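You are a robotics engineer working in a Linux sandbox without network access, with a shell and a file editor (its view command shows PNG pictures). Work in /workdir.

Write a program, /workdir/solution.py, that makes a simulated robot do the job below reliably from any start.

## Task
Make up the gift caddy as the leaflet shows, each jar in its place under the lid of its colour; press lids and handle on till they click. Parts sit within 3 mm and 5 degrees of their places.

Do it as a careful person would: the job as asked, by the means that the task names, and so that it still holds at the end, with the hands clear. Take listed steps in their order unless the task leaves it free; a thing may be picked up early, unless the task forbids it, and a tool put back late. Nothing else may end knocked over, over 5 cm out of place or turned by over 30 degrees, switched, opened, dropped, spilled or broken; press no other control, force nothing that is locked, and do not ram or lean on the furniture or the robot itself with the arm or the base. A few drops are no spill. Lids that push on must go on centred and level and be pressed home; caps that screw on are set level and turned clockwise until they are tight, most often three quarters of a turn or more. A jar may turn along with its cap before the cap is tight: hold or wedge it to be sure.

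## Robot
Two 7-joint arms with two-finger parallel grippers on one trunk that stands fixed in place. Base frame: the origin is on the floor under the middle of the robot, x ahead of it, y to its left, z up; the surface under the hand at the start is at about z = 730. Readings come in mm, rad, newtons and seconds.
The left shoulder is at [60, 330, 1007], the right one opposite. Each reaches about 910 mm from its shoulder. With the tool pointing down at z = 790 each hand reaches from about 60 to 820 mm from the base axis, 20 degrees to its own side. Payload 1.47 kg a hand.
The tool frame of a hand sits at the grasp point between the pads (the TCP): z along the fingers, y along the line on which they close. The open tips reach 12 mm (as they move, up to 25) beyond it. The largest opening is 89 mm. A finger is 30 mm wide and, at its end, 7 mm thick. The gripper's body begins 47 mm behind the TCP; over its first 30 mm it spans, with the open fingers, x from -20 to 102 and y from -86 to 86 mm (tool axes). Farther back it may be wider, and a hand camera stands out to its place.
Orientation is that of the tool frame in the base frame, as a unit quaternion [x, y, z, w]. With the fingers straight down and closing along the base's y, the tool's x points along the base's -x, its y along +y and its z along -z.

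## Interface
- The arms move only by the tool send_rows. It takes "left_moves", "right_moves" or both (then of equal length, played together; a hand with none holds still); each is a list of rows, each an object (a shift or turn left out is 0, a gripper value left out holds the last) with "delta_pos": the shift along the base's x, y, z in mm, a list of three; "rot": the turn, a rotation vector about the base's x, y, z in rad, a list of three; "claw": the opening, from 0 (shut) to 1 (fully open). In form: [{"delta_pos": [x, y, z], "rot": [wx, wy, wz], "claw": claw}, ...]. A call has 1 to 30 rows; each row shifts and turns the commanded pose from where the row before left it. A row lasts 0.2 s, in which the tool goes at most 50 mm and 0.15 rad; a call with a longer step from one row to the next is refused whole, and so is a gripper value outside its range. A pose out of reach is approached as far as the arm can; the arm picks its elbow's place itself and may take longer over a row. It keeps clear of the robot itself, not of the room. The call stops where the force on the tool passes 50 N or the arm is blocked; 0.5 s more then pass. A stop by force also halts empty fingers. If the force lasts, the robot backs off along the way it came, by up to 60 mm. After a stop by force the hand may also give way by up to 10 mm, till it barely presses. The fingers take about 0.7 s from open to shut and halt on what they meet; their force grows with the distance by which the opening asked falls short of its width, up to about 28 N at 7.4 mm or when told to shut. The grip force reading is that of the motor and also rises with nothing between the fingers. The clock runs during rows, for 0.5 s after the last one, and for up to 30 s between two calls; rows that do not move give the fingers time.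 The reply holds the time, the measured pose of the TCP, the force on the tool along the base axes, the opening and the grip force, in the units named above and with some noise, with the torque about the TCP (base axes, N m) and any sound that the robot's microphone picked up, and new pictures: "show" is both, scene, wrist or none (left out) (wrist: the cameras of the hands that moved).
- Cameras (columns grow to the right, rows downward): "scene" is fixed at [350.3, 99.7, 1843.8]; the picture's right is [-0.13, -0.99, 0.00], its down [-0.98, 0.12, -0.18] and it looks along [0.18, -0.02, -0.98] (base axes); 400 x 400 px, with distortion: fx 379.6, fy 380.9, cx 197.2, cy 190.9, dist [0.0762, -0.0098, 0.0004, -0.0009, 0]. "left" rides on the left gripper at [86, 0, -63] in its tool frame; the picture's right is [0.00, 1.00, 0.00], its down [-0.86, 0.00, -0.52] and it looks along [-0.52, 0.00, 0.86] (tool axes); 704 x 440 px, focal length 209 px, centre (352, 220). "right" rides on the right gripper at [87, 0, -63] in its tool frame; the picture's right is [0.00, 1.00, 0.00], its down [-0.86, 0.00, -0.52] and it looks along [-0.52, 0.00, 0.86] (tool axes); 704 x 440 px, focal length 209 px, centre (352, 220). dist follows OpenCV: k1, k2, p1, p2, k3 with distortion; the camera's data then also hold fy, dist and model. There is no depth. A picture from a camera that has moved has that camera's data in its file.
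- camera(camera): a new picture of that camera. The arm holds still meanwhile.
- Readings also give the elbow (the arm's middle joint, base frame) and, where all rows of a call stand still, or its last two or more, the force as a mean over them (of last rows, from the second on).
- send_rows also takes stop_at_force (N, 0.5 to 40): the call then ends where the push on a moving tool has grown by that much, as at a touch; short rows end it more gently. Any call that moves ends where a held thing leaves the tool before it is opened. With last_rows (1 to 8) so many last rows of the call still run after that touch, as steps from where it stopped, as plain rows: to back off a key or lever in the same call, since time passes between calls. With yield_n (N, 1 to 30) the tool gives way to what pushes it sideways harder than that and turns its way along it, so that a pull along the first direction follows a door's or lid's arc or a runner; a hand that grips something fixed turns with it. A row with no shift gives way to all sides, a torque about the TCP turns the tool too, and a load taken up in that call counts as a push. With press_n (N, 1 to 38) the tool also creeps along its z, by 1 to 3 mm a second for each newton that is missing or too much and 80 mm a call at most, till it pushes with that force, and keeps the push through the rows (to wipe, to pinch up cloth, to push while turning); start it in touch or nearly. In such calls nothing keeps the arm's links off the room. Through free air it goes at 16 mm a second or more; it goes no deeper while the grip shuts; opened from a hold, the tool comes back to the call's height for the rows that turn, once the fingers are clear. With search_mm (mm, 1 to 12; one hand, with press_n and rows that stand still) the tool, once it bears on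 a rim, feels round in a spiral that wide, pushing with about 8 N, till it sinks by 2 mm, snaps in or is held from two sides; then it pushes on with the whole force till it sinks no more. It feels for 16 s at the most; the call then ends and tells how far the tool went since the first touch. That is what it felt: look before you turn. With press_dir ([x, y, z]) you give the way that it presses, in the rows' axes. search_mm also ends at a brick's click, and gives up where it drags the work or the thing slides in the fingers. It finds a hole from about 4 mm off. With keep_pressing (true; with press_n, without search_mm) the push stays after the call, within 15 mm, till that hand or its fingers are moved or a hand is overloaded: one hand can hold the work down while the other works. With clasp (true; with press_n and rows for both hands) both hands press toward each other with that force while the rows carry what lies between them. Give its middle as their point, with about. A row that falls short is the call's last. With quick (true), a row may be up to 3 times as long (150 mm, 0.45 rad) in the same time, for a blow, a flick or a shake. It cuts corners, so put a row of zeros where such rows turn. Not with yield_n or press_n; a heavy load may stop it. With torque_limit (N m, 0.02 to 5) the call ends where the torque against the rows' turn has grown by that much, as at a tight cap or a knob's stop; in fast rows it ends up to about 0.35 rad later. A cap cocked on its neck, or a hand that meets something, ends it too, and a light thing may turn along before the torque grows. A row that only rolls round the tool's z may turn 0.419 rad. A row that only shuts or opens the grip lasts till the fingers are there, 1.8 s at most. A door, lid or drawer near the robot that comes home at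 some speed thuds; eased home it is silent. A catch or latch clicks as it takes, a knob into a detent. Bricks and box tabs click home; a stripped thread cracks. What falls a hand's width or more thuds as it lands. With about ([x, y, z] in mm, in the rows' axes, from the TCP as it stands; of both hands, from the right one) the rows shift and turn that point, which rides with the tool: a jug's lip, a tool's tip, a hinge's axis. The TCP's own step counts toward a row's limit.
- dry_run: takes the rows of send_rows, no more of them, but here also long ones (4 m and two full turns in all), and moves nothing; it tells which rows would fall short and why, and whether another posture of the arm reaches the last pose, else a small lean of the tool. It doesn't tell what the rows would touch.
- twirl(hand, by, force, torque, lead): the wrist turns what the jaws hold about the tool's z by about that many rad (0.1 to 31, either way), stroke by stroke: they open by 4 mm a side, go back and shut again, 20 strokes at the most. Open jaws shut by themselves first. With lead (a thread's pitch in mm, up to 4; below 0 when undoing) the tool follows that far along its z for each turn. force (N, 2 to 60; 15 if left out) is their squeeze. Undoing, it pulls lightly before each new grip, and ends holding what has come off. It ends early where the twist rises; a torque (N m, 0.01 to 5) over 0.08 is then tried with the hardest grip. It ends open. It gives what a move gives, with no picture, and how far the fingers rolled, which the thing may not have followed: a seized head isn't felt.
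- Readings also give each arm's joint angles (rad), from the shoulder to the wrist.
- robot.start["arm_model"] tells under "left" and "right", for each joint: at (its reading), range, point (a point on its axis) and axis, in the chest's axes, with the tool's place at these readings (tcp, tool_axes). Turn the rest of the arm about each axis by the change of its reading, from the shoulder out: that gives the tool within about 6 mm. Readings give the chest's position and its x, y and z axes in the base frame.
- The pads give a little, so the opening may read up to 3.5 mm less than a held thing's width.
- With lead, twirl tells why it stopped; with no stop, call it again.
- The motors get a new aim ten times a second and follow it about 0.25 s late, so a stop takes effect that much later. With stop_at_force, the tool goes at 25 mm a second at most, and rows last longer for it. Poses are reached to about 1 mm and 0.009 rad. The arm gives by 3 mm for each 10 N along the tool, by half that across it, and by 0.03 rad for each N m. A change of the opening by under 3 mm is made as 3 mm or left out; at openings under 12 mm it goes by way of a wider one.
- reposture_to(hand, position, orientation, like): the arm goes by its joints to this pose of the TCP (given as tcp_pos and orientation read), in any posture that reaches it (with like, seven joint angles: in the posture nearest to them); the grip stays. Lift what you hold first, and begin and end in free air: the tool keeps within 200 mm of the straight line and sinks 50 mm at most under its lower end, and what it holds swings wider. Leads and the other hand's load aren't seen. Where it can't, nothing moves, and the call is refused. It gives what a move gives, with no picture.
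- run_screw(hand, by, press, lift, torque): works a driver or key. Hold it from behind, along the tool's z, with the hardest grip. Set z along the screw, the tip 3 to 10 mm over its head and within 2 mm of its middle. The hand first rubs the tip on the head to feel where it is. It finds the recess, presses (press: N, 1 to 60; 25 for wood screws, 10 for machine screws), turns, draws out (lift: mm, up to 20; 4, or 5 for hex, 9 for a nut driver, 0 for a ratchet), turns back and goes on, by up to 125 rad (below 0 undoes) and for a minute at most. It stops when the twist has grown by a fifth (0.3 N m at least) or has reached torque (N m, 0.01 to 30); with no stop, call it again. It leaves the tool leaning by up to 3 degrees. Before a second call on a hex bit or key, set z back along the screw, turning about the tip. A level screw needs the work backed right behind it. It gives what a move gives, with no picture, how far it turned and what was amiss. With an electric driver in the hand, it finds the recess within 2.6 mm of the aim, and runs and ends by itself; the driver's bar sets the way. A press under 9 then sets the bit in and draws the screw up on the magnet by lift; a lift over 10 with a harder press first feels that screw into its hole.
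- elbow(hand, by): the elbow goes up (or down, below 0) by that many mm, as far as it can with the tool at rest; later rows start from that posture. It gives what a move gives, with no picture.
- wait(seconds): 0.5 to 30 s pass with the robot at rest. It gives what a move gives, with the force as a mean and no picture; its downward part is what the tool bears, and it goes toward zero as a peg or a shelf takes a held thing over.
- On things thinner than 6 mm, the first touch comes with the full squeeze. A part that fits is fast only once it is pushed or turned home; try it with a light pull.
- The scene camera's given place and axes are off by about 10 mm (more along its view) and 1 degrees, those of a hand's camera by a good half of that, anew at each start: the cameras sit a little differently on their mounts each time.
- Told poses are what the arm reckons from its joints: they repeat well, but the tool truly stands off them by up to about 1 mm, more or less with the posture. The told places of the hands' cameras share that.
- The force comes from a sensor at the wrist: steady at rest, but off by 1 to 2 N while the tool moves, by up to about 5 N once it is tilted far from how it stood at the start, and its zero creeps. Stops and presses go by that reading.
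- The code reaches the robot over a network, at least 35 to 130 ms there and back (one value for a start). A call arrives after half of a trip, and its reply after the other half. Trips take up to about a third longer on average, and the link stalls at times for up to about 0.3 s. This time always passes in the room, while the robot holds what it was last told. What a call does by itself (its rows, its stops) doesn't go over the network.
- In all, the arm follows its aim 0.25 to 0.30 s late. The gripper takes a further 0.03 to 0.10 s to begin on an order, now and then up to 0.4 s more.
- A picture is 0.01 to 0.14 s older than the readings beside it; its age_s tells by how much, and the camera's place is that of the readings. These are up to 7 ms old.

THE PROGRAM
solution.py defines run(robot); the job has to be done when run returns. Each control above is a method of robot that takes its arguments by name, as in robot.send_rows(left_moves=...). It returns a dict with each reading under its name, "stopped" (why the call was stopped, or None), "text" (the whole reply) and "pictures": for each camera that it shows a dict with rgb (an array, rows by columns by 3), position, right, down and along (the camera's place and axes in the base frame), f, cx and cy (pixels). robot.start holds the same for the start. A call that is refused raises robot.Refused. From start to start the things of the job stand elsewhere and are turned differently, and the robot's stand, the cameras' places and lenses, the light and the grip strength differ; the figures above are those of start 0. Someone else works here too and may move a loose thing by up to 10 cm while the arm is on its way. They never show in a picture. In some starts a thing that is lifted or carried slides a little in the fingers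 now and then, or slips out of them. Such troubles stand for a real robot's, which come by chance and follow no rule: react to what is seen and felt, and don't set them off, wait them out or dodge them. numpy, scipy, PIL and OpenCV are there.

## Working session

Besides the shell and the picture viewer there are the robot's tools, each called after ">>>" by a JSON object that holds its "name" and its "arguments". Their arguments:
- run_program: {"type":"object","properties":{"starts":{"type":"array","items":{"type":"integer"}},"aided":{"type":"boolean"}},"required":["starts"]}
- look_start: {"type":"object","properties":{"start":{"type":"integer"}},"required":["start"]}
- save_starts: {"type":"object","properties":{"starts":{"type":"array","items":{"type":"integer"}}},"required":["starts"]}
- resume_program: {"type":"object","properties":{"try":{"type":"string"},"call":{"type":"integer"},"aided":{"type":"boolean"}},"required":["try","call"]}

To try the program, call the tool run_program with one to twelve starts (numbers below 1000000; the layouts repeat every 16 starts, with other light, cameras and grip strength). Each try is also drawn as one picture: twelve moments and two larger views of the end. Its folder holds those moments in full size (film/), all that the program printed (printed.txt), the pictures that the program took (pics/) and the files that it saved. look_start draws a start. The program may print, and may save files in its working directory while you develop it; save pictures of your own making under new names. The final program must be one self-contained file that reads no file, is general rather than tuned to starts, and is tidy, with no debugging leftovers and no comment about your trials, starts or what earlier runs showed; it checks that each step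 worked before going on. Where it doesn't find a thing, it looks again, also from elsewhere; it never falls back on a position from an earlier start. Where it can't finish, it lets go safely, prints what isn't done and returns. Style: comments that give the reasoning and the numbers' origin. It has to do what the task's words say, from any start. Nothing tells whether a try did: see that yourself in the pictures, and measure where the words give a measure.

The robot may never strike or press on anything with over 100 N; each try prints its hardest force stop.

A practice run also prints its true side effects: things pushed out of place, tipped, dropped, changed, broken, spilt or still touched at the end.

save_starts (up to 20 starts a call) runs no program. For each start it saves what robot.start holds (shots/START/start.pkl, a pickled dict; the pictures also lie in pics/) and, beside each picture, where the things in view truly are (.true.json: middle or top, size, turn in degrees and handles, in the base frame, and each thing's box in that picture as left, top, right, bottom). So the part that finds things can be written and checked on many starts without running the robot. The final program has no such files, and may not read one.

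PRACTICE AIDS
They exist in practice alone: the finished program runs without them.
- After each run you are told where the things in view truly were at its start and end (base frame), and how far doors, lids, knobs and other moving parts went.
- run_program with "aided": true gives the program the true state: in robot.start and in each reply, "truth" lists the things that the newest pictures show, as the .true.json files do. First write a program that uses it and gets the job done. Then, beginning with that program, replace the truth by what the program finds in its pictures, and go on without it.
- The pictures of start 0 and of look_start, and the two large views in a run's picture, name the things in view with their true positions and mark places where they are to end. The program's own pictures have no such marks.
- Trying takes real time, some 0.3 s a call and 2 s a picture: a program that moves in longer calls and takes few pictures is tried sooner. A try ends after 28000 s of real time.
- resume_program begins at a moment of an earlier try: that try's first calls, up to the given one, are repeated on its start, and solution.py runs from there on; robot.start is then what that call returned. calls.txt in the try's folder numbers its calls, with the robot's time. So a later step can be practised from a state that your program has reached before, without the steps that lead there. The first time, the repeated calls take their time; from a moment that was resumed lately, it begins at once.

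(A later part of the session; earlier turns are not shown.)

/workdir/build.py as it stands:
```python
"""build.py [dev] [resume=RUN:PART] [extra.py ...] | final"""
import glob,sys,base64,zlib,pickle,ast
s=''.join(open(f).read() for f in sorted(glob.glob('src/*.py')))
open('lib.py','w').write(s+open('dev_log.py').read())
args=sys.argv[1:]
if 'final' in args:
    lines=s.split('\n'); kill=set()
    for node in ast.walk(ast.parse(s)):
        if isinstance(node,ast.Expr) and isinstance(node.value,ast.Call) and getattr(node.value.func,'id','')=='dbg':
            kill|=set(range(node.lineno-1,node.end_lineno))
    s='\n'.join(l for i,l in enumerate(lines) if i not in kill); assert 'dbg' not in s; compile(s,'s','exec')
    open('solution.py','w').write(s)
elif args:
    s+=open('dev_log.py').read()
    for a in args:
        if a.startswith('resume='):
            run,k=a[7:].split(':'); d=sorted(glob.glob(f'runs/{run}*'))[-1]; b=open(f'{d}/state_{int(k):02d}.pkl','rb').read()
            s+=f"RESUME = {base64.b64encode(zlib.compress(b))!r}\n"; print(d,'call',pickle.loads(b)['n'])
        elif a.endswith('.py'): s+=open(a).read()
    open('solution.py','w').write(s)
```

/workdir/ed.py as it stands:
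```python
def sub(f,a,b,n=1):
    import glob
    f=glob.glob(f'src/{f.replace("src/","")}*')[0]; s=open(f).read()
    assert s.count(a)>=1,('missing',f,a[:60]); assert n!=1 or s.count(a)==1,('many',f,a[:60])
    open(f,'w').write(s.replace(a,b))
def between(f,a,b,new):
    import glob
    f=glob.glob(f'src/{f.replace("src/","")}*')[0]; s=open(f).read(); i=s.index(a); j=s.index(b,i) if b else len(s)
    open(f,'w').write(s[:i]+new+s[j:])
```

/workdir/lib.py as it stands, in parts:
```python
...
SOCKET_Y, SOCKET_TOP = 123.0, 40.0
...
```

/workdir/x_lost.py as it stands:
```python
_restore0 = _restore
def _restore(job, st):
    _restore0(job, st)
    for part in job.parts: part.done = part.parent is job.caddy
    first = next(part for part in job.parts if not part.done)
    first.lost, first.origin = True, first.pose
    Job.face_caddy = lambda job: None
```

```bash
cd /workdir && cat src/65_things.py src/80_planning.py
```

```text
# ---------------------------------------------------------------- kinds of things

# A fit's support from which on a thing counts as seen, and that which will do just where it is expected.
SURE, FAINT = 0.4, 0.25


@dataclasses.dataclass
class Kind:
    shape: Shape
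    levels: tuple               # heights of the level edges by which it is searched for
    width: int                  # between the pads
    gaps: tuple = ()            # the opening to come with, and the one to let go with
    grasps: list = ()           # the tool's poses in its frame
    turns: list = (pose(),)     # the turns that leave it the same
    leans: list = (pose(),)     # how it may give way when it is gripped
    half: float = 0.0           # of a flat part: half its length
    paint: np.ndarray = None    # the patches that show its colour
    sure: float = SURE          # the support with which it counts as seen, also a little off its known place
    near: float = 2.0           # within so many mm of its known place a faint support will do
    sign: object = None         # tells from the views if a pose is right, rather than that pose flipped
    flip: np.ndarray = None
    steepest: float = 42.0      # tilted by more degrees than this, it has fallen over
    fallen: "Kind" = None       # what it is when it has fallen over
    spare: "Kind" = None        # the same thing in another grip, for getting it out of a tight spot
    lies: np.ndarray = None     # of a fallen kind: its axes when it lies flat
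    rolls: tuple = (0, 180)     # of a fallen kind: the turns about its own z (degrees) that leave it the same
    righted: list = ()          # of a fallen round kind: the poses on the table to which one grip can turn it
    sink: float = 0.0           # how far the tips press on beyond the grasp, to feel the table

    @property
    def is_round(self):
        return len(self.turns) > 2

    @property
    def rests(self):
        """Some poses in which it can be set on the table as it is."""
        rest = pose() if self.lies is None else self.shape.resting(self.lies)
        return [rest] if self.is_round else [turn @ rest for turn in ANY_WAY[::3]]

    def when(self, T):
        """The kind that it is in this pose."""
        return self.fallen.when(T) if self.fallen and tilt_of(T) > self.steepest else self

    def as_gripped(self, T):
        """The poses that it may take as the pads close on it. A flat part that leans is straightened,
        and slides up between them by as much as its foot would sink."""
        ways = [T @ lean for lean in self.leans]
        if self.lies is None and not self.is_round and tilt_of(T) > 8:
            axis, pivot = unit(np.cross(T[:3, 2], UP)), carry(T, 0.75 * self.levels[0] * UP)
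            straightened = [swung(axis, share * min(tilt_of(T), 36), pivot) @ T for share in (0.5, 1)]
            ways += [way @ pose((T - way)[2, 3] / way[2, 2] * UP) for way in straightened]
        return ways

    def face_up(self, T):
        """Of the poses in which a fallen thing is the same, the one that its grasps are meant for."""
        if self.lies is None:
            return T
        return max((T @ standing(0, 0, 0, roll) for roll in self.rolls), key=lambda T: T[2, :3] @ self.lies[2])

    def right_way(self, T, views):
        if not self.sign:
            return self.face_up(T)
        return max(self.face_up(T), self.face_up(T @ self.flip), key=lambda T: self.sign(T, views))


ANY_WAY = [standing(0, 0, 0, yaw) for yaw in range(-180, 180, 15)]
ROUND_TILTS = (-16, -8, 0, 8, 15, 22, 30, 38, 46, 53, 60)
BOTH_WAYS = [pose(), standing(0, 0, 0, 180)]


def pinches(offsets, levels, tilts, width, yaws=(0,)):
    return [pinch(x, level, yaw, tilt, width)
            for x, level, tilt, yaw in itertools.product(offsets, levels, tilts, yaws)]


# The fingers lean to reach far. On a jar they stay 2 mm above the caddy's rim, on a lid 2 mm above
# the table. A short divider is taken beside its middle, where the long one will cross it; the card
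# near an end, so that the finger behind it finds room between two lids.
JARS = Kind(JAR, (JAR_HEIGHT, *BAND), 54, (78, 64), pinches([0], [RIM - FLOOR + 2], (*ROUND_TILTS, 67), 54),
            ANY_WAY, paint=cylinder(JAR_RADIUS + 0.3, *BAND).coat(4, (0, 1)), near=4)
LIDS = Kind(LID, (12.8,), 58, (80, 68), pinches([0], [2], ROUND_TILTS, 58),
            ANY_WAY, paint=cylinder(28.5, 0, LID_HEIGHT).coat(4), steepest=100,
            sign=hollow_sign, flip=swung(X, 180, LID_HEIGHT / 2 * UP))
LONG, SHORT = (
    Kind(shape, (40,), 4, (28, 20), pinches(offsets, (10, 20), (0, 12, 24, 36, 46), 4), BOTH_WAYS, half=half,
         paint=shape.solids[0].coat(4))
    for shape, offsets, half in ((LONG_DIVIDER, (0, -58, 58), 105), (SHORT_DIVIDER, (-26, 26), 69)))
CARDS = Kind(CARD, (68,), 3, (24, 13), pinches((-28, 28), [58], (0,), 3, (0, 180)),
             leans=[swung(X, lean, 63 * UP) for lean in (0, -6, -10, -13, 6, 10, 13)], half=35,
             sign=print_sign, flip=BOTH_WAYS[1])
HANDLES = Kind(HANDLE, (BAR,), 16, (50, 40), pinches((0, -25), [BAR - 19], (0, 15, 30, 45, 55, 65, 72), 16),
               BOTH_WAYS, half=123, paint=HANDLE.solids[-1].coat(4))
# The caddy is taken by an end wall, beside the handle's socket.
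WALL_PINCHES = [end @ pose(109 * Y) @ grasp for end in BOTH_WAYS
                for grasp in pinches((-34, 34), [18], (-8, -4, 0, 4, 8), 6, (0, 180))]
CADDIES = Kind(CADDY, (RIM,), 6, (30, 26), WALL_PINCHES, half=134, sure=0.5, sign=pocket_sign, flip=BOTH_WAYS[1])


def can_fall(kind, lies, where, grasps, **changes):
    """Tells how a kind is taken when it has fallen over; the grasps count from a height on its own axis."""
    grasps = [pose(where * UP, lies.T) @ grasp for grasp in grasps]
    kind.fallen = dataclasses.replace(kind, **dict(lies=lies, levels=(), turns=[pose()], grasps=grasps) | changes)


def edge_pinches(inner, outer):
    """Grasps across a divider's long edges, beside where the other hand will take it over. They are
    also rolled, for one that lies aslant; toward its top edge only at an end and with the camera
    outward, or the other hand would find no room."""
    return [pose(axes=spin(X, roll)) @ pinch(x, level - 20 * np.sin(np.radians(abs(roll))), yaw, 0, 40)
            for roll, level in itertools.product((0, -14, 14, -28, 28), (-0.8, 0.5))
            for x, yaw in itertools.product((-outer, -inner, inner, outer), (0, 180))
            if roll <= 0 or x == (-outer if yaw else outer)]


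# An edge pinch would buckle the card, so the card is taken up only where it still stands or leans.
for divider, offsets in ((LONG, (42, 88)), (SHORT, (20, 52))):
    can_fall(divider, spin(X, 90), 20, edge_pinches(*offsets), width=40, gaps=(53, 53), sink=6,
             flip=swung(X, 180, 20 * UP), sign=functools.partial(notch_sign, divider.shape))
can_fall(HANDLES, spin(X, 90), BAR, pinches((-25, 25), [-5], (0, 15, 30), 16, (0, 180)), gaps=(36, 36))
can_fall(JARS, spin(Y, 90), 38, pinches((0, -12), [-15], (0, -10, -20, -32, -44, 15, 30), 54, (0, 180)),
         shape=LYING_JAR, gaps=(74, 68), rolls=range(360), sign=foot_sign, flip=swung(X, 180, np.mean(BAND) * UP),
         steepest=138, righted=ANY_WAY)
# What is upside down is first set on its side. A lid's top then faces the robot, from where it can be taken again.
can_fall(JARS.fallen, spin(X, 180), JAR_HEIGHT, pinches([0], [RIM - FLOOR + 2], (0, 30, 46, 58, 67, -25), 54),
         shape=UPTURNED_JAR, gaps=JARS.gaps, turns=ANY_WAY, rolls=[0], sign=None, righted=JARS.fallen.rests)
can_fall(LIDS, spin(X, 180), LID_HEIGHT, pinches([0], [2], (0, 30, 46, 58, -25), 58), turns=ANY_WAY,
         righted=[turn @ LID.resting(spin(Y, -90), 0.8) for turn in ANY_WAY[8:17]])
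# A jar that has rolled against something is taken by its ends. The pads reach 17 mm past its axis,
# so that they bear on the rim of its mouth.
JARS.fallen.spare = dataclasses.replace(JARS.fallen, width=70, gaps=(88, 82), grasps=[
    pose(JAR_HEIGHT / 2 * UP, spin(Y, 90).T @ tool_axes(yaw, tilt)) @ pose((17 - tip_length(70)) * UP)
    for yaw in (90, -90) for tilt in (0, 15, 30, 45, 58, -15)])
# A handle whose grip has fallen against something is taken by a rod: beside the grip, or at a leg.
HANDLES.fallen.spare = dataclasses.replace(HANDLES.fallen, width=10, gaps=(28, 28), grasps=[
    pose(BAR * UP, spin(X, 90).T) @ standing(side * x, y, 0, yaw) @ grasp
    for side in (1, -1) for x, y, yaw in ((66, 0, 0), (SOCKET_Y, 55, 90), (SOCKET_Y, 100, 90))
    for grasp in pinches([0], [-3], (0, 25), 10, (0, 180))])


class Thing:
    """A part of the kit. It stands by itself, or rides with a parent: a hand, the caddy, a jar."""

    def __init__(self, name, kind, seat=None, colour=None):
        self.name, self.seat, self.colour = name, seat, colour
        self.kind = self.upright_kind = kind
        self.parent, self.local, self.origin = None, None, None
        self.lost = self.done = False
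        self.futile = []        # the directions in which it has been dragged in vain

    @property
    def pose(self):
        return self.parent.pose @ self.local if self.parent else self.local

    def put(self, T, parent=None):
        self.parent, self.local = parent, inverse(parent.pose) @ T if parent else T

    def lay(self, T):
        """It rests by itself in this pose, which also tells its kind."""
        self.kind, self.lost = self.upright_kind.when(T), False
        self.put(self.kind.face_up(T))

    def solids(self):
        return self.kind.shape.at(self.pose)


# ---------------------------------------------------------------- planning

RISE = 45.0     # things are reached and left by at least this much of straight way up
SLIDE = 20.0    # about as far as a thing can slide down between the pads and still be held
# Where one hand can hold a thing for the other to take: between the shoulders, above all else.
MEETINGS = [standing(x, y, TABLE + 210) @ turn for x, y in ((560, -40), (560, 40), (620, 0)) for turn in ANY_WAY[::2]]
DRAG = 50.0     # a stroke of the fingertips; after a longer one they would run off a rolling jar
HOVER = SLIDE + 8       # how far above its surroundings a load waits for the last look


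def strain(arm, T, opening, obstacles, spare):
    """How awkward it is for the hand to come straight down to T; infinite if it can't, with some
    mm and degrees to spare."""
    twist = abs(wrapped(yaw_of(T) - arm.bearing(T[:3, 3])))
    lean = 180 - tilt_of(T)
    # The last joint turns by 172 degrees either way; a leaning hand's camera meets the arm sooner.
    if twist + spare > (168 if lean < 10 else 133):
        return np.inf
    if not (arm.reaches(T, spare) and arm.reaches(backed(T, RISE), spare)):
        return np.inf
    # A hand on its side comes from where its shoulder is, or it would cross the other arm.
    if abs(T[2, 1]) > 0.7 and T[:3, 2] @ unit(T[:3, 3] - arm.linkage.shoulder) < 0.7:
        return np.inf
    gap = 12.0
    for height in (0, 15, RISE):
        gap = clearance(carry(backed(T, height), hand_skin(opening)), obstacles, gap)
        if gap < 0.1 + spare / 3:
            return np.inf
    # A gap of only 2 mm weighs as much as 84 degrees of lean: a tight spot is worse than an odd posture.
    return 14 / gap + twist / 45 + lean / 12 + max(0, arm.linkage.stretch(raised(T, RISE)) - 590) / 10


def easiest(arm, poses, grasp, opening, obstacles, count, spare=3):
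    """The easiest few of a thing's poses at which the hand can hold it by this grasp, with their strain."""
    rated = sorted(((strain(arm, T @ grasp, opening, obstacles, spare), T) for T in poses), key=lambda pair: pair[0])
    fitting = ((cost, T) for cost, T in rated if cost < np.inf
               and any(clearance(arm.links(q), obstacles) > spare for q in arm.linkage.postures(T @ grasp)))
    return list(itertools.islice(fitting, count))


def can_close(T, kind, obstacles):
    """Whether nothing else stands between the fingers when they come to grip a thing."""
    return all(clearance(carry(T, hand_skin(opening)), obstacles, 1) > 0
               for opening in range(kind.width, kind.gaps[0], 6))


def drawn_in(arm, T, by=0):
    """T, drawn toward the table's front middle by some mm, or as far as the arm's reach demands."""
    inward = unit(np.r_[300 - T[0, 3], -T[1, 3], 0])
    return shifted(T, inward * max(by, 1.3 * (arm.linkage.stretch(T) + 2 - arm.FARTHEST)))


def straight(arm, joints, *poses):
    """The joints every 25 mm on a straight way from pose to pose; None if the arm can't follow."""
    way = [joints]
    for A, B in zip(poses, poses[1:]):
        for share in np.linspace(0, 1, steps_between(A, B, 25) + 1)[1:]:
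            way.append(arm.linkage.follow(way[-1], between(A, B, share)))
            if way[-1] is None:
                return None
    return way


@dataclasses.dataclass
class Way:
    up: list                # the poses up to where the hand crosses over
    down: list              # the poses from where it has crossed
    joints: np.ndarray      # the arm's joints when it has crossed
    swings: bool            # whether it crosses by the joints rather than in a straight line
    then: list              # the poses to which it can go on


def route(arm, joints, start, goal, skin, obstacles, swings, then=(), like=None):
    """The lowest clear way from start to goal that goes up, across and down, and from which the arm
    can go straight on to some further poses; None if there is none. A swing by the joints gets more
    room, since its way is less exactly known, and must keep a load upright; it ends in a posture
    like the given joints, else in one of the usual ones."""
    margin = 22 if swings else 9

    def tools(way):
        return [arm.linkage.forward(q)[0] for q in way]

    def gap(way):
        return min(clearance(carry(T, skin), obstacles) for T in tools(way))

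    def room(way):
        return min(clearance(arm.links(q), obstacles) for q in way)

    def crossings(q, A, B):
        if not swings:
            yield straight(arm, q, A, B)
            return
        for end in arm.linkage.postures(B) if like is None else (straight(arm, like, goal, B) or [])[-1:]:
            way = list(np.linspace(q, end, int(np.abs(end - q).max() / 0.04) + 2))
            if not arm.load or all(T[2, :3] @ start[2, :3] > 0.93 for T in tools(way)):
                yield way

    for inset, rise in itertools.product((0, 60, 130), (0, 15, 30, 50, 75, 100, 130, 165, 200, 240)):
        level = min(start[2, 3], goal[2, 3]) + rise
        up, down = ([raised(T, min(RISE, height)), drawn_in(arm, raised(T, height), inset)]
                    for T in (start, goal) for height in [max(0, level - T[2, 3])])
        if min(clearance(carry(T, skin), obstacles) for T in (up[1], down[1])) < margin:
            continue
        lifting = straight(arm, joints, start, up[0])
        # The arm leaves as it has come, though its elbow may stand some mm from where it was planned.
        rising = lifting and room(lifting) > min(0, room([joints]) - 8) and straight(arm, lifting[-1], *up)
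        for crossing in crossings(rising[-1], up[1], down[1]) if rising else ():
            sinking = crossing and gap(crossing) > margin - 2 and straight(arm, crossing[-1], down[1], down[0])
            ending = sinking and straight(arm, sinking[-1], down[0], goal, *then)
            if (ending and gap(rising[1:] + sinking) > 0
                    and room(rising + crossing + sinking + ending) > min(0, room(rising[:1]) - 2)):
                return Way(up, [down[1], down[0], goal], crossing[-1], swings, then)
    return None


@dataclasses.dataclass
class Choice:
    """How to take a thing."""
    arm: Arm
    kind: Kind
    grasp: np.ndarray       # the tool's pose in the thing's frame ...
    turn: np.ndarray        # ... after this turn of the thing, which leaves it the same
    joints: np.ndarray      # the posture in which the arm comes above it
    goal: np.ndarray        # the pose that it can then be brought to


def outlook(target, bearing, slope, distance):
    """The tool's pose from which its camera sees the target along a bearing, at `slope` degrees
    from straight down. The target then shows in the upper half of the picture, clear of the fingers."""
    ray, axes = tool_axes(bearing, slope)[:, 2], tool_axes(bearing, slope + 8)
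    return pose(target - distance * ray - axes @ CAMERA_AT, axes)


def outlooks(arm, target, aside):
    """Poses for a look at a target, the best first: steeply from the front, or flatly from some
    degrees aside, which shows heights."""
    return [outlook(target, arm.bearing(target) + aside * share, slope, distance)
            for share in (1, 0.5) for slope in ((35, 25, 15) if aside else (15, 28, 40)) for distance in (290, 350)]
```

```bash
cd /workdir && cat > tmp/e7.py <<'E'
from ed import *
sub('65',"for x, y, yaw in ((66, 0, 0), (SOCKET_Y, 55, 90), (SOCKET_Y, 100, 90))","for x, y, yaw in ((66, 0, 0), (SOCKET_Y, 55, 90))")
E
PYTHONPATH=.:$PYTHONPATH python tmp/e7.py; python build.py dev resume=055_start131:16 x_lost.py; ls runs | tail -30
```

```text
runs/055_start131 call 354
052_start113
053_start118
053_start119
053_start120
053_start121
053_start122
053_start123
053_start124
053_start125
053_start126
053_start127
053_start128
053_start129
054_start130
054_start131
054_start132
054_start133
054_start134
054_start135
054_start136
054_start137
054_start138
054_start139
054_start140
054_start141
055_start131
055_start136
055_start140
056_start136
057_start131
```

>>> {"name": "resume_program", "arguments": {"try": "054_start131", "call": 380, "aided": true}}

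```text
start 131: the program ran to its end; ended at 945 s after 69 calls; force stops 0; side effects: none; picture: runs/058_start131/film.png
truly, at the start (base frame, mm): gift caddy middle [713.0, 96.0, 753.0], turned -91.0 degrees; long divider middle [590.0, 80.0, 754.0], turned -90.0 degrees; short divider middle [510.0, 80.0, 754.0], turned -90.0 degrees; short divider middle [550.0, 80.0, 754.0], turned -90.0 degrees; red cracker jar middle [891.0, 326.0, 765.0], turned 104.0 degrees; yellow cracker jar middle [447.0, 117.0, 765.0], turned -30.0 degrees; green cracker jar middle [578.0, 252.0, 765.0], turned -165.0 degrees; pink cracker jar middle [475.0, 241.0, 765.0], turned -175.0 degrees; blue cracker jar middle [713.0, 400.0, 765.0], turned -92.0 degrees; orange cracker jar middle [486.0, 381.0, 765.0], turned -46.0 degrees; gift card middle [810.0, 325.0, 768.0], turned -90.0 degrees; red jar lid middle [353.0, -148.0, 737.0], turned 5.0 degrees; yellow jar lid middle [455.0, -99.0, 737.0], turned -161.0 degrees; green jar lid middle [428.0, 24.0, 737.0], turned -127.0 degrees; pink jar lid middle [640.0, -353.0, 737.0], turned -21.0 degrees; blue jar lid middle [614.0, -119.0, 737.0], turned -86.0 degrees
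truly, at the end (base frame, mm): gift caddy middle [710.0, 99.0, 753.0], turned -91.0 degrees; long divider middle [714.0, 98.0, 756.0], turned -91.0 degrees; short divider middle [714.0, 63.0, 756.0], turned 179.0 degrees; short divider middle [716.0, 135.0, 756.0], turned -2.0 degrees; red cracker jar middle [753.0, 169.0, 771.0], turned 118.0 degrees; yellow cracker jar middle [751.0, 98.0, 771.0], turned -51.0 degrees; green cracker jar middle [749.0, 26.0, 771.0], turned 166.0 degrees; pink cracker jar middle [680.0, 172.0, 771.0], turned -175.0 degrees; blue cracker jar middle [678.0, 100.0, 771.0], turned -167.0 degrees; orange cracker jar middle [677.0, 27.0, 771.0], turned -93.0 degrees; gift card middle [637.0, 100.0, 768.0], turned -91.0 degrees; red jar lid middle [753.0, 169.0, 803.0], turned 20.0 degrees; yellow jar lid middle [751.0, 98.0, 803.0], turned -160.0 degrees; green jar lid middle [749.0, 26.0, 803.0], turned -124.0 degrees; pink jar lid middle [680.0, 172.0, 803.0], turned 99.0 degrees; blue jar lid middle [678.0, 100.0, 803.0], turned -87.0 degrees
Trying again: the right hand didn't get there: stopped (right hand): the held thing left the tool; the commanded pose is now the measured one.
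423 t944 cpu 28
```

```bash
cd /workdir && cut -c1-220 runs/058_start131/dbg.txt | tail -70
```

```text
362   799   candidate handle [572.3 -80.7 728.9] [ 0.2 -1.   0.1] 0.4
362   799   candidate handle [ 638.8 -342.9  734.1] [-0.2  1.   0. ] 0.39
362   799   candidate handle [ 638.5 -342.   755.4] [-0.2  1.  -0.1] 0.37
362   799   candidate handle [ 638.  -340.5  767. ] [-0.2  1.  -0.2] 0.35
362   799   candidate handle [ 636.2 -332.8  791.9] [-0.2  0.9 -0.4] 0.31
362   799   candidate handle [ 631.3 -315.   823.2] [-0.2  0.8 -0.6] 0.31
362   799   candidate handle [ 624.4 -288.6  849.2] [-0.1  0.6 -0.8] 0.32
362   799   candidate handle [ 621.  -274.8  857.9] [-0.1  0.5 -0.9] 0.33
362   799   candidate handle [ 616.2 -234.   871.8] [-0.1  0.2 -1. ] 0.48
362   799   candidate handle [ 607.3 -211.9  874.7] [-0.  0. -1.] 0.77
362   799   candidate handle [ 606.7 -211.3  874.5] [-0. -0. -1.] 0.81
362   799   candidate handle [ 606.9 -211.4  872.8] [-0.  0. -1.] 0.84
362   799   candidate handle [ 600.2 -192.2  872.9] [ 0.  -0.1 -1. ] 0.47
362   799   candidate handle [ 596.  -178.2  870.4] [ 0.1 -0.2 -1. ] 0.41
362   799   candidate handle [ 585.  -139.4  852.3] [ 0.1 -0.5 -0.8] 0.31
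362   799   candidate handle [ 580.1 -115.9  831.7] [ 0.2 -0.7 -0.7] 0.31
362   799   candidate handle [ 576.7 -100.6  811.7] [ 0.2 -0.8 -0.5] 0.32
362   799   candidate handle [572.9 -84.4 772.5] [ 0.2 -0.9 -0.2] 0.39
362   799   candidate handle [572.9 -83.2 766.9] [ 0.2 -0.9 -0.2] 0.42
362   799   candidate handle [571.9 -80.6 743.5] [ 0.2 -1.  -0. ] 0.39
362   799   merits handle [0.37, 0.37, 0.65, 0.69, 0.75]
370   827   scores [573.5 -79.7 745.8] [ 100.   99.   99.   99.   99.   98.]
370   827   candidate handle [569.1 -81.2 744. ] [ 0.2 -1.  -0. ] 0.35
370   827   candidate handle [ 638.2 -342.9  734.7] [-0.2  1.   0. ] 0.39
370   827   candidate handle [ 639.4 -342.1  754.3] [-0.2  1.  -0.1] 0.36
370   827   candidate handle [ 638.  -336.4  780.6] [-0.2  0.9 -0.3] 0.3
370   827   candidate handle [ 632.6 -326.1  806.6] [-0.2  0.8 -0.5] 0.29
370   827   candidate handle [ 629.9 -315.9  822.3] [-0.2  0.8 -0.6] 0.3
370   827   candidate handle [ 617.4 -277.5  853.2] [-0.1  0.5 -0.9] 0.38
370   827   candidate handle [ 630.6 -268.4  857.3] [-0.2  0.4 -0.9] 0.33
370   827   candidate handle [ 610.  -234.5  872. ] [-0.   0.2 -1. ] 0.44
370   827   candidate handle [ 606.7 -211.4  874.4] [-0. -0. -1.] 0.8
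370   827   candidate handle [ 606.7 -211.7  874.5] [-0.  0. -1.] 0.8
370   827   candidate handle [ 606.5 -211.6  872.3] [ 0.  0. -1.] 0.77
370   827   candidate handle [ 604.6 -198.9  874.5] [ 0.  -0.1 -1. ] 0.48
370   827   candidate handle [ 592.9 -167.3  865.7] [ 0.1 -0.3 -0.9] 0.37
370   827   candidate handle [ 583.7 -131.3  845.9] [ 0.2 -0.6 -0.8] 0.32
370   827   candidate handle [ 580.7 -120.2  835.7] [ 0.2 -0.7 -0.7] 0.36
370   827   candidate handle [ 576.  -103.6  815.1] [ 0.2 -0.8 -0.6] 0.29
370   827   candidate handle [572.2 -88.8 784.8] [ 0.2 -0.9 -0.4] 0.27
370   827   candidate handle [571.9 -82.2 760.5] [ 0.2 -1.  -0.2] 0.33
370   827   merits handle [0.27, 0.35, 0.67, 0.67, 0.68]
370   827 found handle 180 [ 607. -212.  875.]
370   827 handle: right cost 33.9 tilt 45 x -38 yaw 0 -> 88 [ 0.7 -0.2 -0.   2.1 -0.7  0.8  1.1]
370   827 handle: left cost 29.2 tilt 15 x -27 yaw 0 -> -92 [ 0.7  0.3 -0.   1.3 -0.2  1.4  0.7]
370   827 handle: right cost 38.0 tilt 90 x 123 yaw -51 -> 45 [ 0.8  0.8  0.   1.9 -1.1  1.8  2.7]
370   827 handle: left cost 32.4 tilt 0 x 25 yaw -45 -> 30 [ 0.8  0.6  0.   1.6 -0.   0.9  0.1]
370   827 aside handle
375   852   fit handle: 0.84 [ 0.   0.6  0. ] [ 0.   0.  -0.2]
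377   856   gripped 9.9 [ 0.  -0.   0.8] [-0.1  0.   0. ]
381   868   lowered [ 0.9 -0.1 -0.3] [-0.5  0.   0.8] False
384   872   fit handle: 0.58 [-1.8 -2.1  0. ] [-0.   0.  -0.1]
384   872 handle: left cost 32.4 tilt 0 x 25 yaw -45 -> 30 [ 0.8  0.6  0.   1.6 -0.   0.9  0.1]
388   879   fit handle: 0.76 [ 1.2  1.2  0. ] [ 0.   0.   0.2]
390   883   gripped 16.0 [ 0.2  0.   0.5] [ 0.1 -0.1 -0.1]
392   889 handle: right cost 33.1 tilt 45 x -38 yaw 29 -> 88 [ 0.6 -0.1  0.   2.1 -0.2  0.4  0.3]
396   896   fit handle: 0.61 [ 0.4 -1.1  0. ] [-0.6 -0.4  0.3]
396   896 handle: right cost 33.1 tilt 45 x -38 yaw 30 -> 88 [ 0.6 -0.1  0.   2.1 -0.2  0.4  0.3]
401   904   fit handle: 0.86 [-0.   0.6  0. ] [-0.  -0.  -0.1]
403   908   gripped 16.0 [-0.3  0.  -0.9] [-0.1 -0.4  0. ]
411   925   in hand 2 0.7 0.7  [-0.  -1.1  0.4]
411   925   held
411   925   fit handle: 0.74 [ 0.3 -0.1 -0.1] [-0.   0.   0.1]
411   925   fit caddy: 0.83 [ 0.  -0.8  0. ] [ 0.   0.   0.2]  ERR [-0.4 -0.7  0. ]
414   932   lowered [-0.2  0.8  3.9] [ 0.1 -0.1  0.7] True
415   932    press [ 0.3 -0.5  3.3] [ 0.   0.1 -0.1] False
416   933    press [ 0.1 -0.6  7.1] [ 0.   0.  -0.4] False
417   934    [heard] snap
417   934    press [ 1.5  0.1  8.7] [ 0.3  0.1 -1.3] True
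423   944 cpu 28
```

View /workdir/runs/058_start131/film.png

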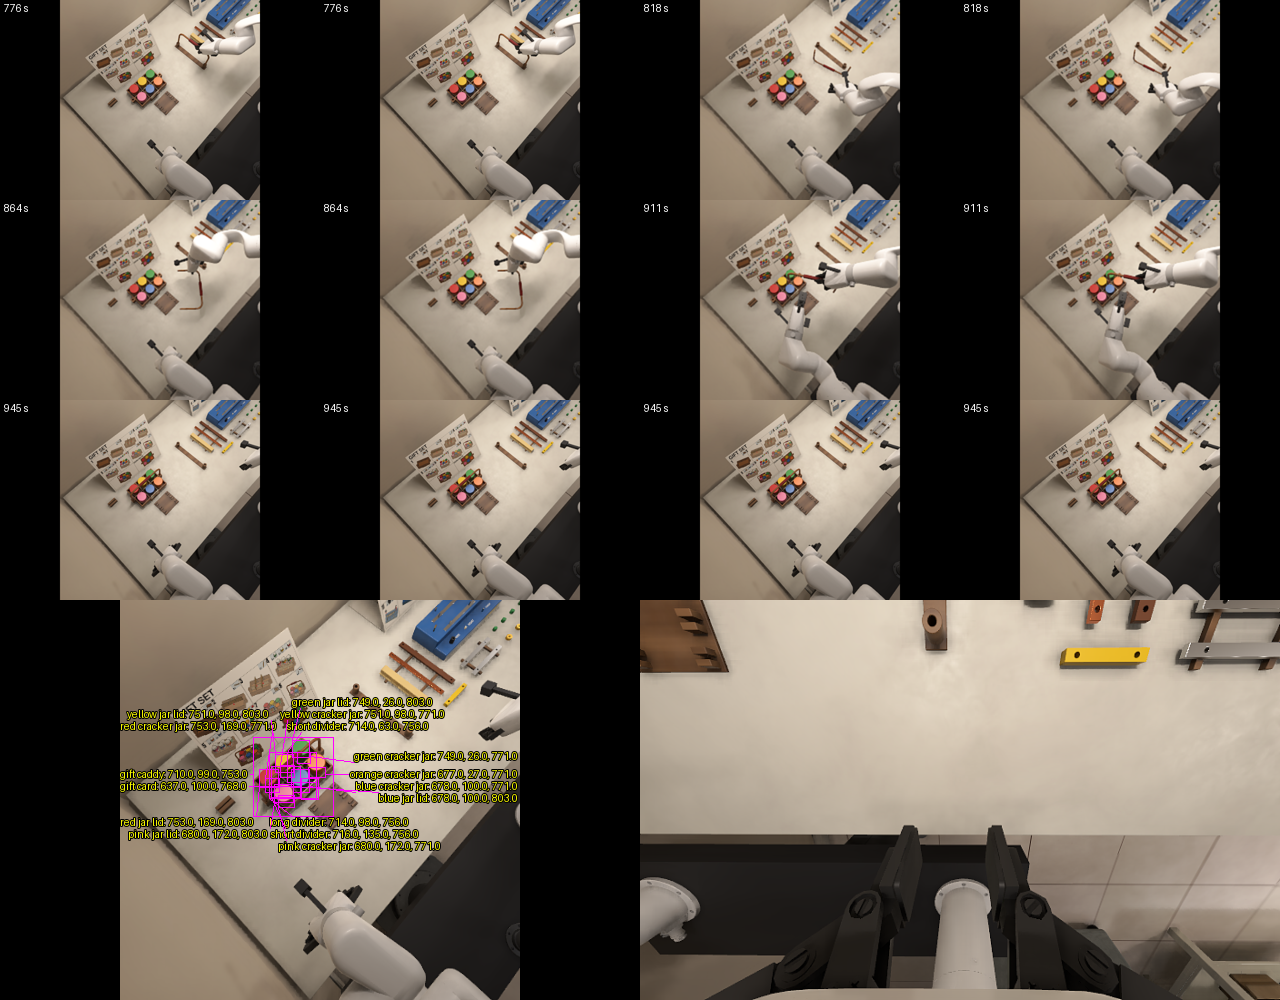

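```bash
cd /workdir && python build.py dev resume=055_start136:8 x_lost.py
```

```text
runs/055_start136 call 162
```

>>> {"name": "resume_program", "arguments": {"try": "054_start136", "call": 168, "aided": true}}

```text
start 136: the program ran to its end; ended at 874 s after 275 calls; force stops 0; side effects: none; picture: runs/059_start136/film.png
truly, at the start (base frame, mm): gift caddy middle [734.0, 100.0, 753.0], turned -92.0 degrees; long divider middle [590.0, 80.0, 754.0], turned -90.0 degrees; short divider middle [510.0, 80.0, 754.0], turned -90.0 degrees; short divider middle [550.0, 80.0, 754.0], turned -90.0 degrees; red cracker jar middle [889.0, 402.0, 765.0], turned -137.0 degrees; yellow cracker jar middle [399.0, 158.0, 765.0], turned 164.0 degrees; green cracker jar middle [631.0, 436.0, 765.0], turned -26.0 degrees; pink cracker jar middle [572.0, 254.0, 765.0], turned 169.0 degrees; blue cracker jar middle [461.0, 344.0, 765.0], turned 160.0 degrees; orange cracker jar middle [680.0, 310.0, 765.0], turned -126.0 degrees; gift card middle [810.0, 325.0, 768.0], turned -90.0 degrees; red jar lid middle [517.0, -90.0, 737.0], turned 31.0 degrees; yellow jar lid middle [636.0, -184.0, 737.0], turned -102.0 degrees; green jar lid middle [721.0, -169.0, 737.0], turned 91.0 degrees; pink jar lid middle [395.0, 27.0, 737.0], turned -55.0 degrees; blue jar lid middle [817.0, -145.0, 737.0], turned 59.0 degrees
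truly, at the end (base frame, mm): gift caddy middle [732.0, 101.0, 753.0], turned -92.0 degrees; long divider middle [736.0, 101.0, 756.0], turned -92.0 degrees; short divider middle [735.0, 66.0, 756.0], turned -2.0 degrees; short divider middle [738.0, 137.0, 756.0], turned -2.0 degrees; red cracker jar middle [776.0, 171.0, 771.0], turned -150.0 degrees; yellow cracker jar middle [772.0, 99.0, 771.0], turned 164.0 degrees; green cracker jar middle [770.0, 28.0, 771.0], turned -83.0 degrees; pink cracker jar middle [703.0, 175.0, 771.0], turned 169.0 degrees; blue cracker jar middle [701.0, 103.0, 771.0], turned 115.0 degrees; orange cracker jar middle [698.0, 30.0, 771.0], turned 102.0 degrees; gift card middle [657.0, 104.0, 768.0], turned -92.0 degrees; red jar lid middle [776.0, 171.0, 803.0], turned 31.0 degrees; yellow jar lid middle [772.0, 99.0, 803.0], turned -101.0 degrees; green jar lid middle [770.0, 28.0, 803.0], turned 107.0 degrees; pink jar lid middle [703.0, 175.0, 803.0], turned -52.0 degrees; blue jar lid middle [701.0, 103.0, 803.0], turned 89.0 degrees
437 t874 cpu 46
```

```bash
cd /workdir && grep -v -e candidate -e scores runs/059_start136/dbg.txt | cut -c1-200 | head -50; python build.py dev
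```

```text
162     0 find again orange jar
164   363    [heard] thud
169   374   in cell [ 697.3   33.8  736. ] 0.22  ERR [  30.3 -224.2   15. ]
169   374   in cell [ 689.6   34.7  806. ] 0.2  ERR [  22.6 -223.3   15. ]
169   374   merits orange jar [0.65, 0.65, 0.65, 0.82, 0.82]  ERR [ 1.4 -1.2  0.7]
175   401   in cell [ 696.1   32.8  736. ] 0.23  ERR [  29.1 -225.2   15. ]
175   401   in cell [ 690.4   33.2  806. ] 0.2  ERR [  23.4 -224.8   15. ]
175   401   merits orange jar [0.3]  ERR [  23.2 -208.1    0.7]
175   401 found orange jar 90 [ 688.  228.  757.]  ERR [ 1.4 -1.2  0.7]
175   401 orange jar: left cost 7.6 tilt 0 x -7 yaw -56 -> 0 [ 0.1  0.7  0.   1.6 -0.   0.9 -0.8]
175   401 orange jar: left cost 8.9 tilt 0 x -7 yaw -56 -> 45 [ 0.1  0.7  0.   1.6 -0.   0.9 -0.8]
175   401 orange jar: left cost 18.4 tilt 32 x -12 yaw -135 -> -15 [ 0.6  0.3 -0.2  2.2 -0.9  0.6 -1.2]
175   401 aside orange jar
179   417   fit orange jar: 0.65 [-0.6  1.3  0. ] [ 0.  0.  0.]  ERR [ 0.8  0.2  0.7]
181   422   gripped 52.8 [ 0.2 -0.   0.8] [-0.2  0.1  0.1]
184   431   lowered [ 0.3 -0.5 -0.2] [-0.7  0.2  1.8] False
187   434   fit orange jar: 0.67 [-0.  -0.2  0. ] [ 0.   0.   0.1]  ERR [ 0.3 -0.8  0.7]
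187   434 orange jar: left cost 18.4 tilt 32 x -12 yaw -135 -> -15 [ 0.6  0.3 -0.2  2.2 -0.9  0.6 -1.2]
192   444   fit orange jar: 0.45 [ 1.9  1.5  0. ] [-0.   0.  -0.5]  ERR [ 2.   1.   0.7]
194   448   gripped 52.8 [ 0.2 -0.  -0.1] [-0.2 -0.1  0. ]
197   459   lowered [ 0.4 -0.5 -1.2] [-0.2 -0.7  0.7] False
200   463   fit orange jar: 0.57 [-0.9  0.3  0. ] [ 0.  0. -0.]  ERR [ 0.4 -0.2  0. ]
200   463 orange jar: left cost 16.0 tilt 8 x -1 yaw -15 -> -45 [ 0.3  0.1  0.   2.3  0.   0.5 -0. ]
205   472   fit orange jar: 0.55 [-0.4 -0.4  0. ] [ 0.  0.  0.]  ERR [-0.  -0.6  0. ]
207   476   gripped 52.8 [ 0.2 -0.  -0.3] [ 0.2 -0.1  0.1]
209   481   in hand 1 0.47 0.48  [ 0.1 -0.1  0.8]  ERR [-0.2  0.6  0.9]
209   481   fit caddy: 0.75 [ 0.3  0.3  0. ] [ 0.   0.   0.6]  ERR [ 0.7 -0.3  0. ]
211   487   lowered [ 0.3  0.3  0.5] [-0.2 -0.1  2.3] False
214   491   fit caddy: 0.69 [ 0.1 -0.1  0. ] [ 0.  0.  0.]  ERR [ 0.8 -0.4  0. ]
214   491   fit orange jar: 0.52 [-0.6 -0.7  0. ] [ 0.  0. -0.]  ERR [ 0.1  0.3  0. ]
214   491 red lid: left cost 11.3 tilt 22 x -2 yaw -45 -> -45 [ 0.7  0.5  0.   2.   0.   0.2 -0.1]
219   499   fit red lid: 0.58 [ 0.  -0.2  0. ] [ 0.  0.  0.]  ERR [ 0.7  0.4  0. ]
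221   503   gripped 57.2 [-0.1 -0.   0.2] [ 0.1  0.  -0.1]
223   509   in hand 1 0.7 0.76  [ 0.4 -0.4  2.2]  ERR [ 0.2  1.1 -0.3]
223   509   fit caddy: 0.62 [ 0.1  0.6  0. ] [ 0.   0.  -0.3]  ERR [ 0.9  0.2  0. ]
223   509   fit red jar: 0.64 [ 0.3 -1.1  0. ] [ 0.  0.  0.]  ERR [ 0.4  0.1  0. ]
226   516   lowered [ 0.6 -0.2  1.8] [-0.1  0.   0.4] True
227   517    press [ 0.7 -0.5  3.1] [-0.2  0.1 -0.2] False
228   518    press [ 0.1 -0.4  7.2] [-0.2  0.2 -0.3] False
229   518    press [-1.2  0.9 10.1] [ 0.3 -0.1 -0.4] False
230   519    press [-0.6  0.2 13.9] [ 0.2 -0.2 -0.5] False
231   520    press [-0.3  0.  16.4] [ 0.   0.1 -0.7] False
232   521    press [-0.5 -0.2 19.2] [ 0.5  0.  -1.6] False
233   522    press [ 1.1 -0.7 21.6] [ 0.   0.2 -1.7] False
234   523    [heard] snap
234   523    press [  0.    0.   24.8] [-0.3  0.3 -2.6] True
238   528   fit caddy: 0.57 [ 0.2 -1.5  0. ] [ 0.   0.   0.2]  ERR [ 1.1 -1.3  0. ]
238   528   fit red lid: 0.38 [-0.1  0.6  0. ] [ 0.  0. -0.]  ERR [-0.1 -0.3  0. ]
238   528   miss [-0.2 -0.5 -0. ] True  ERR [-0.3 -0.8  0. ]
238   528 yellow lid: left cost 13.1 tilt 30 x -5 yaw -45 -> -45 [ 0.7  0.9  0.   1.3  0.1  0.4 -0.1]
```

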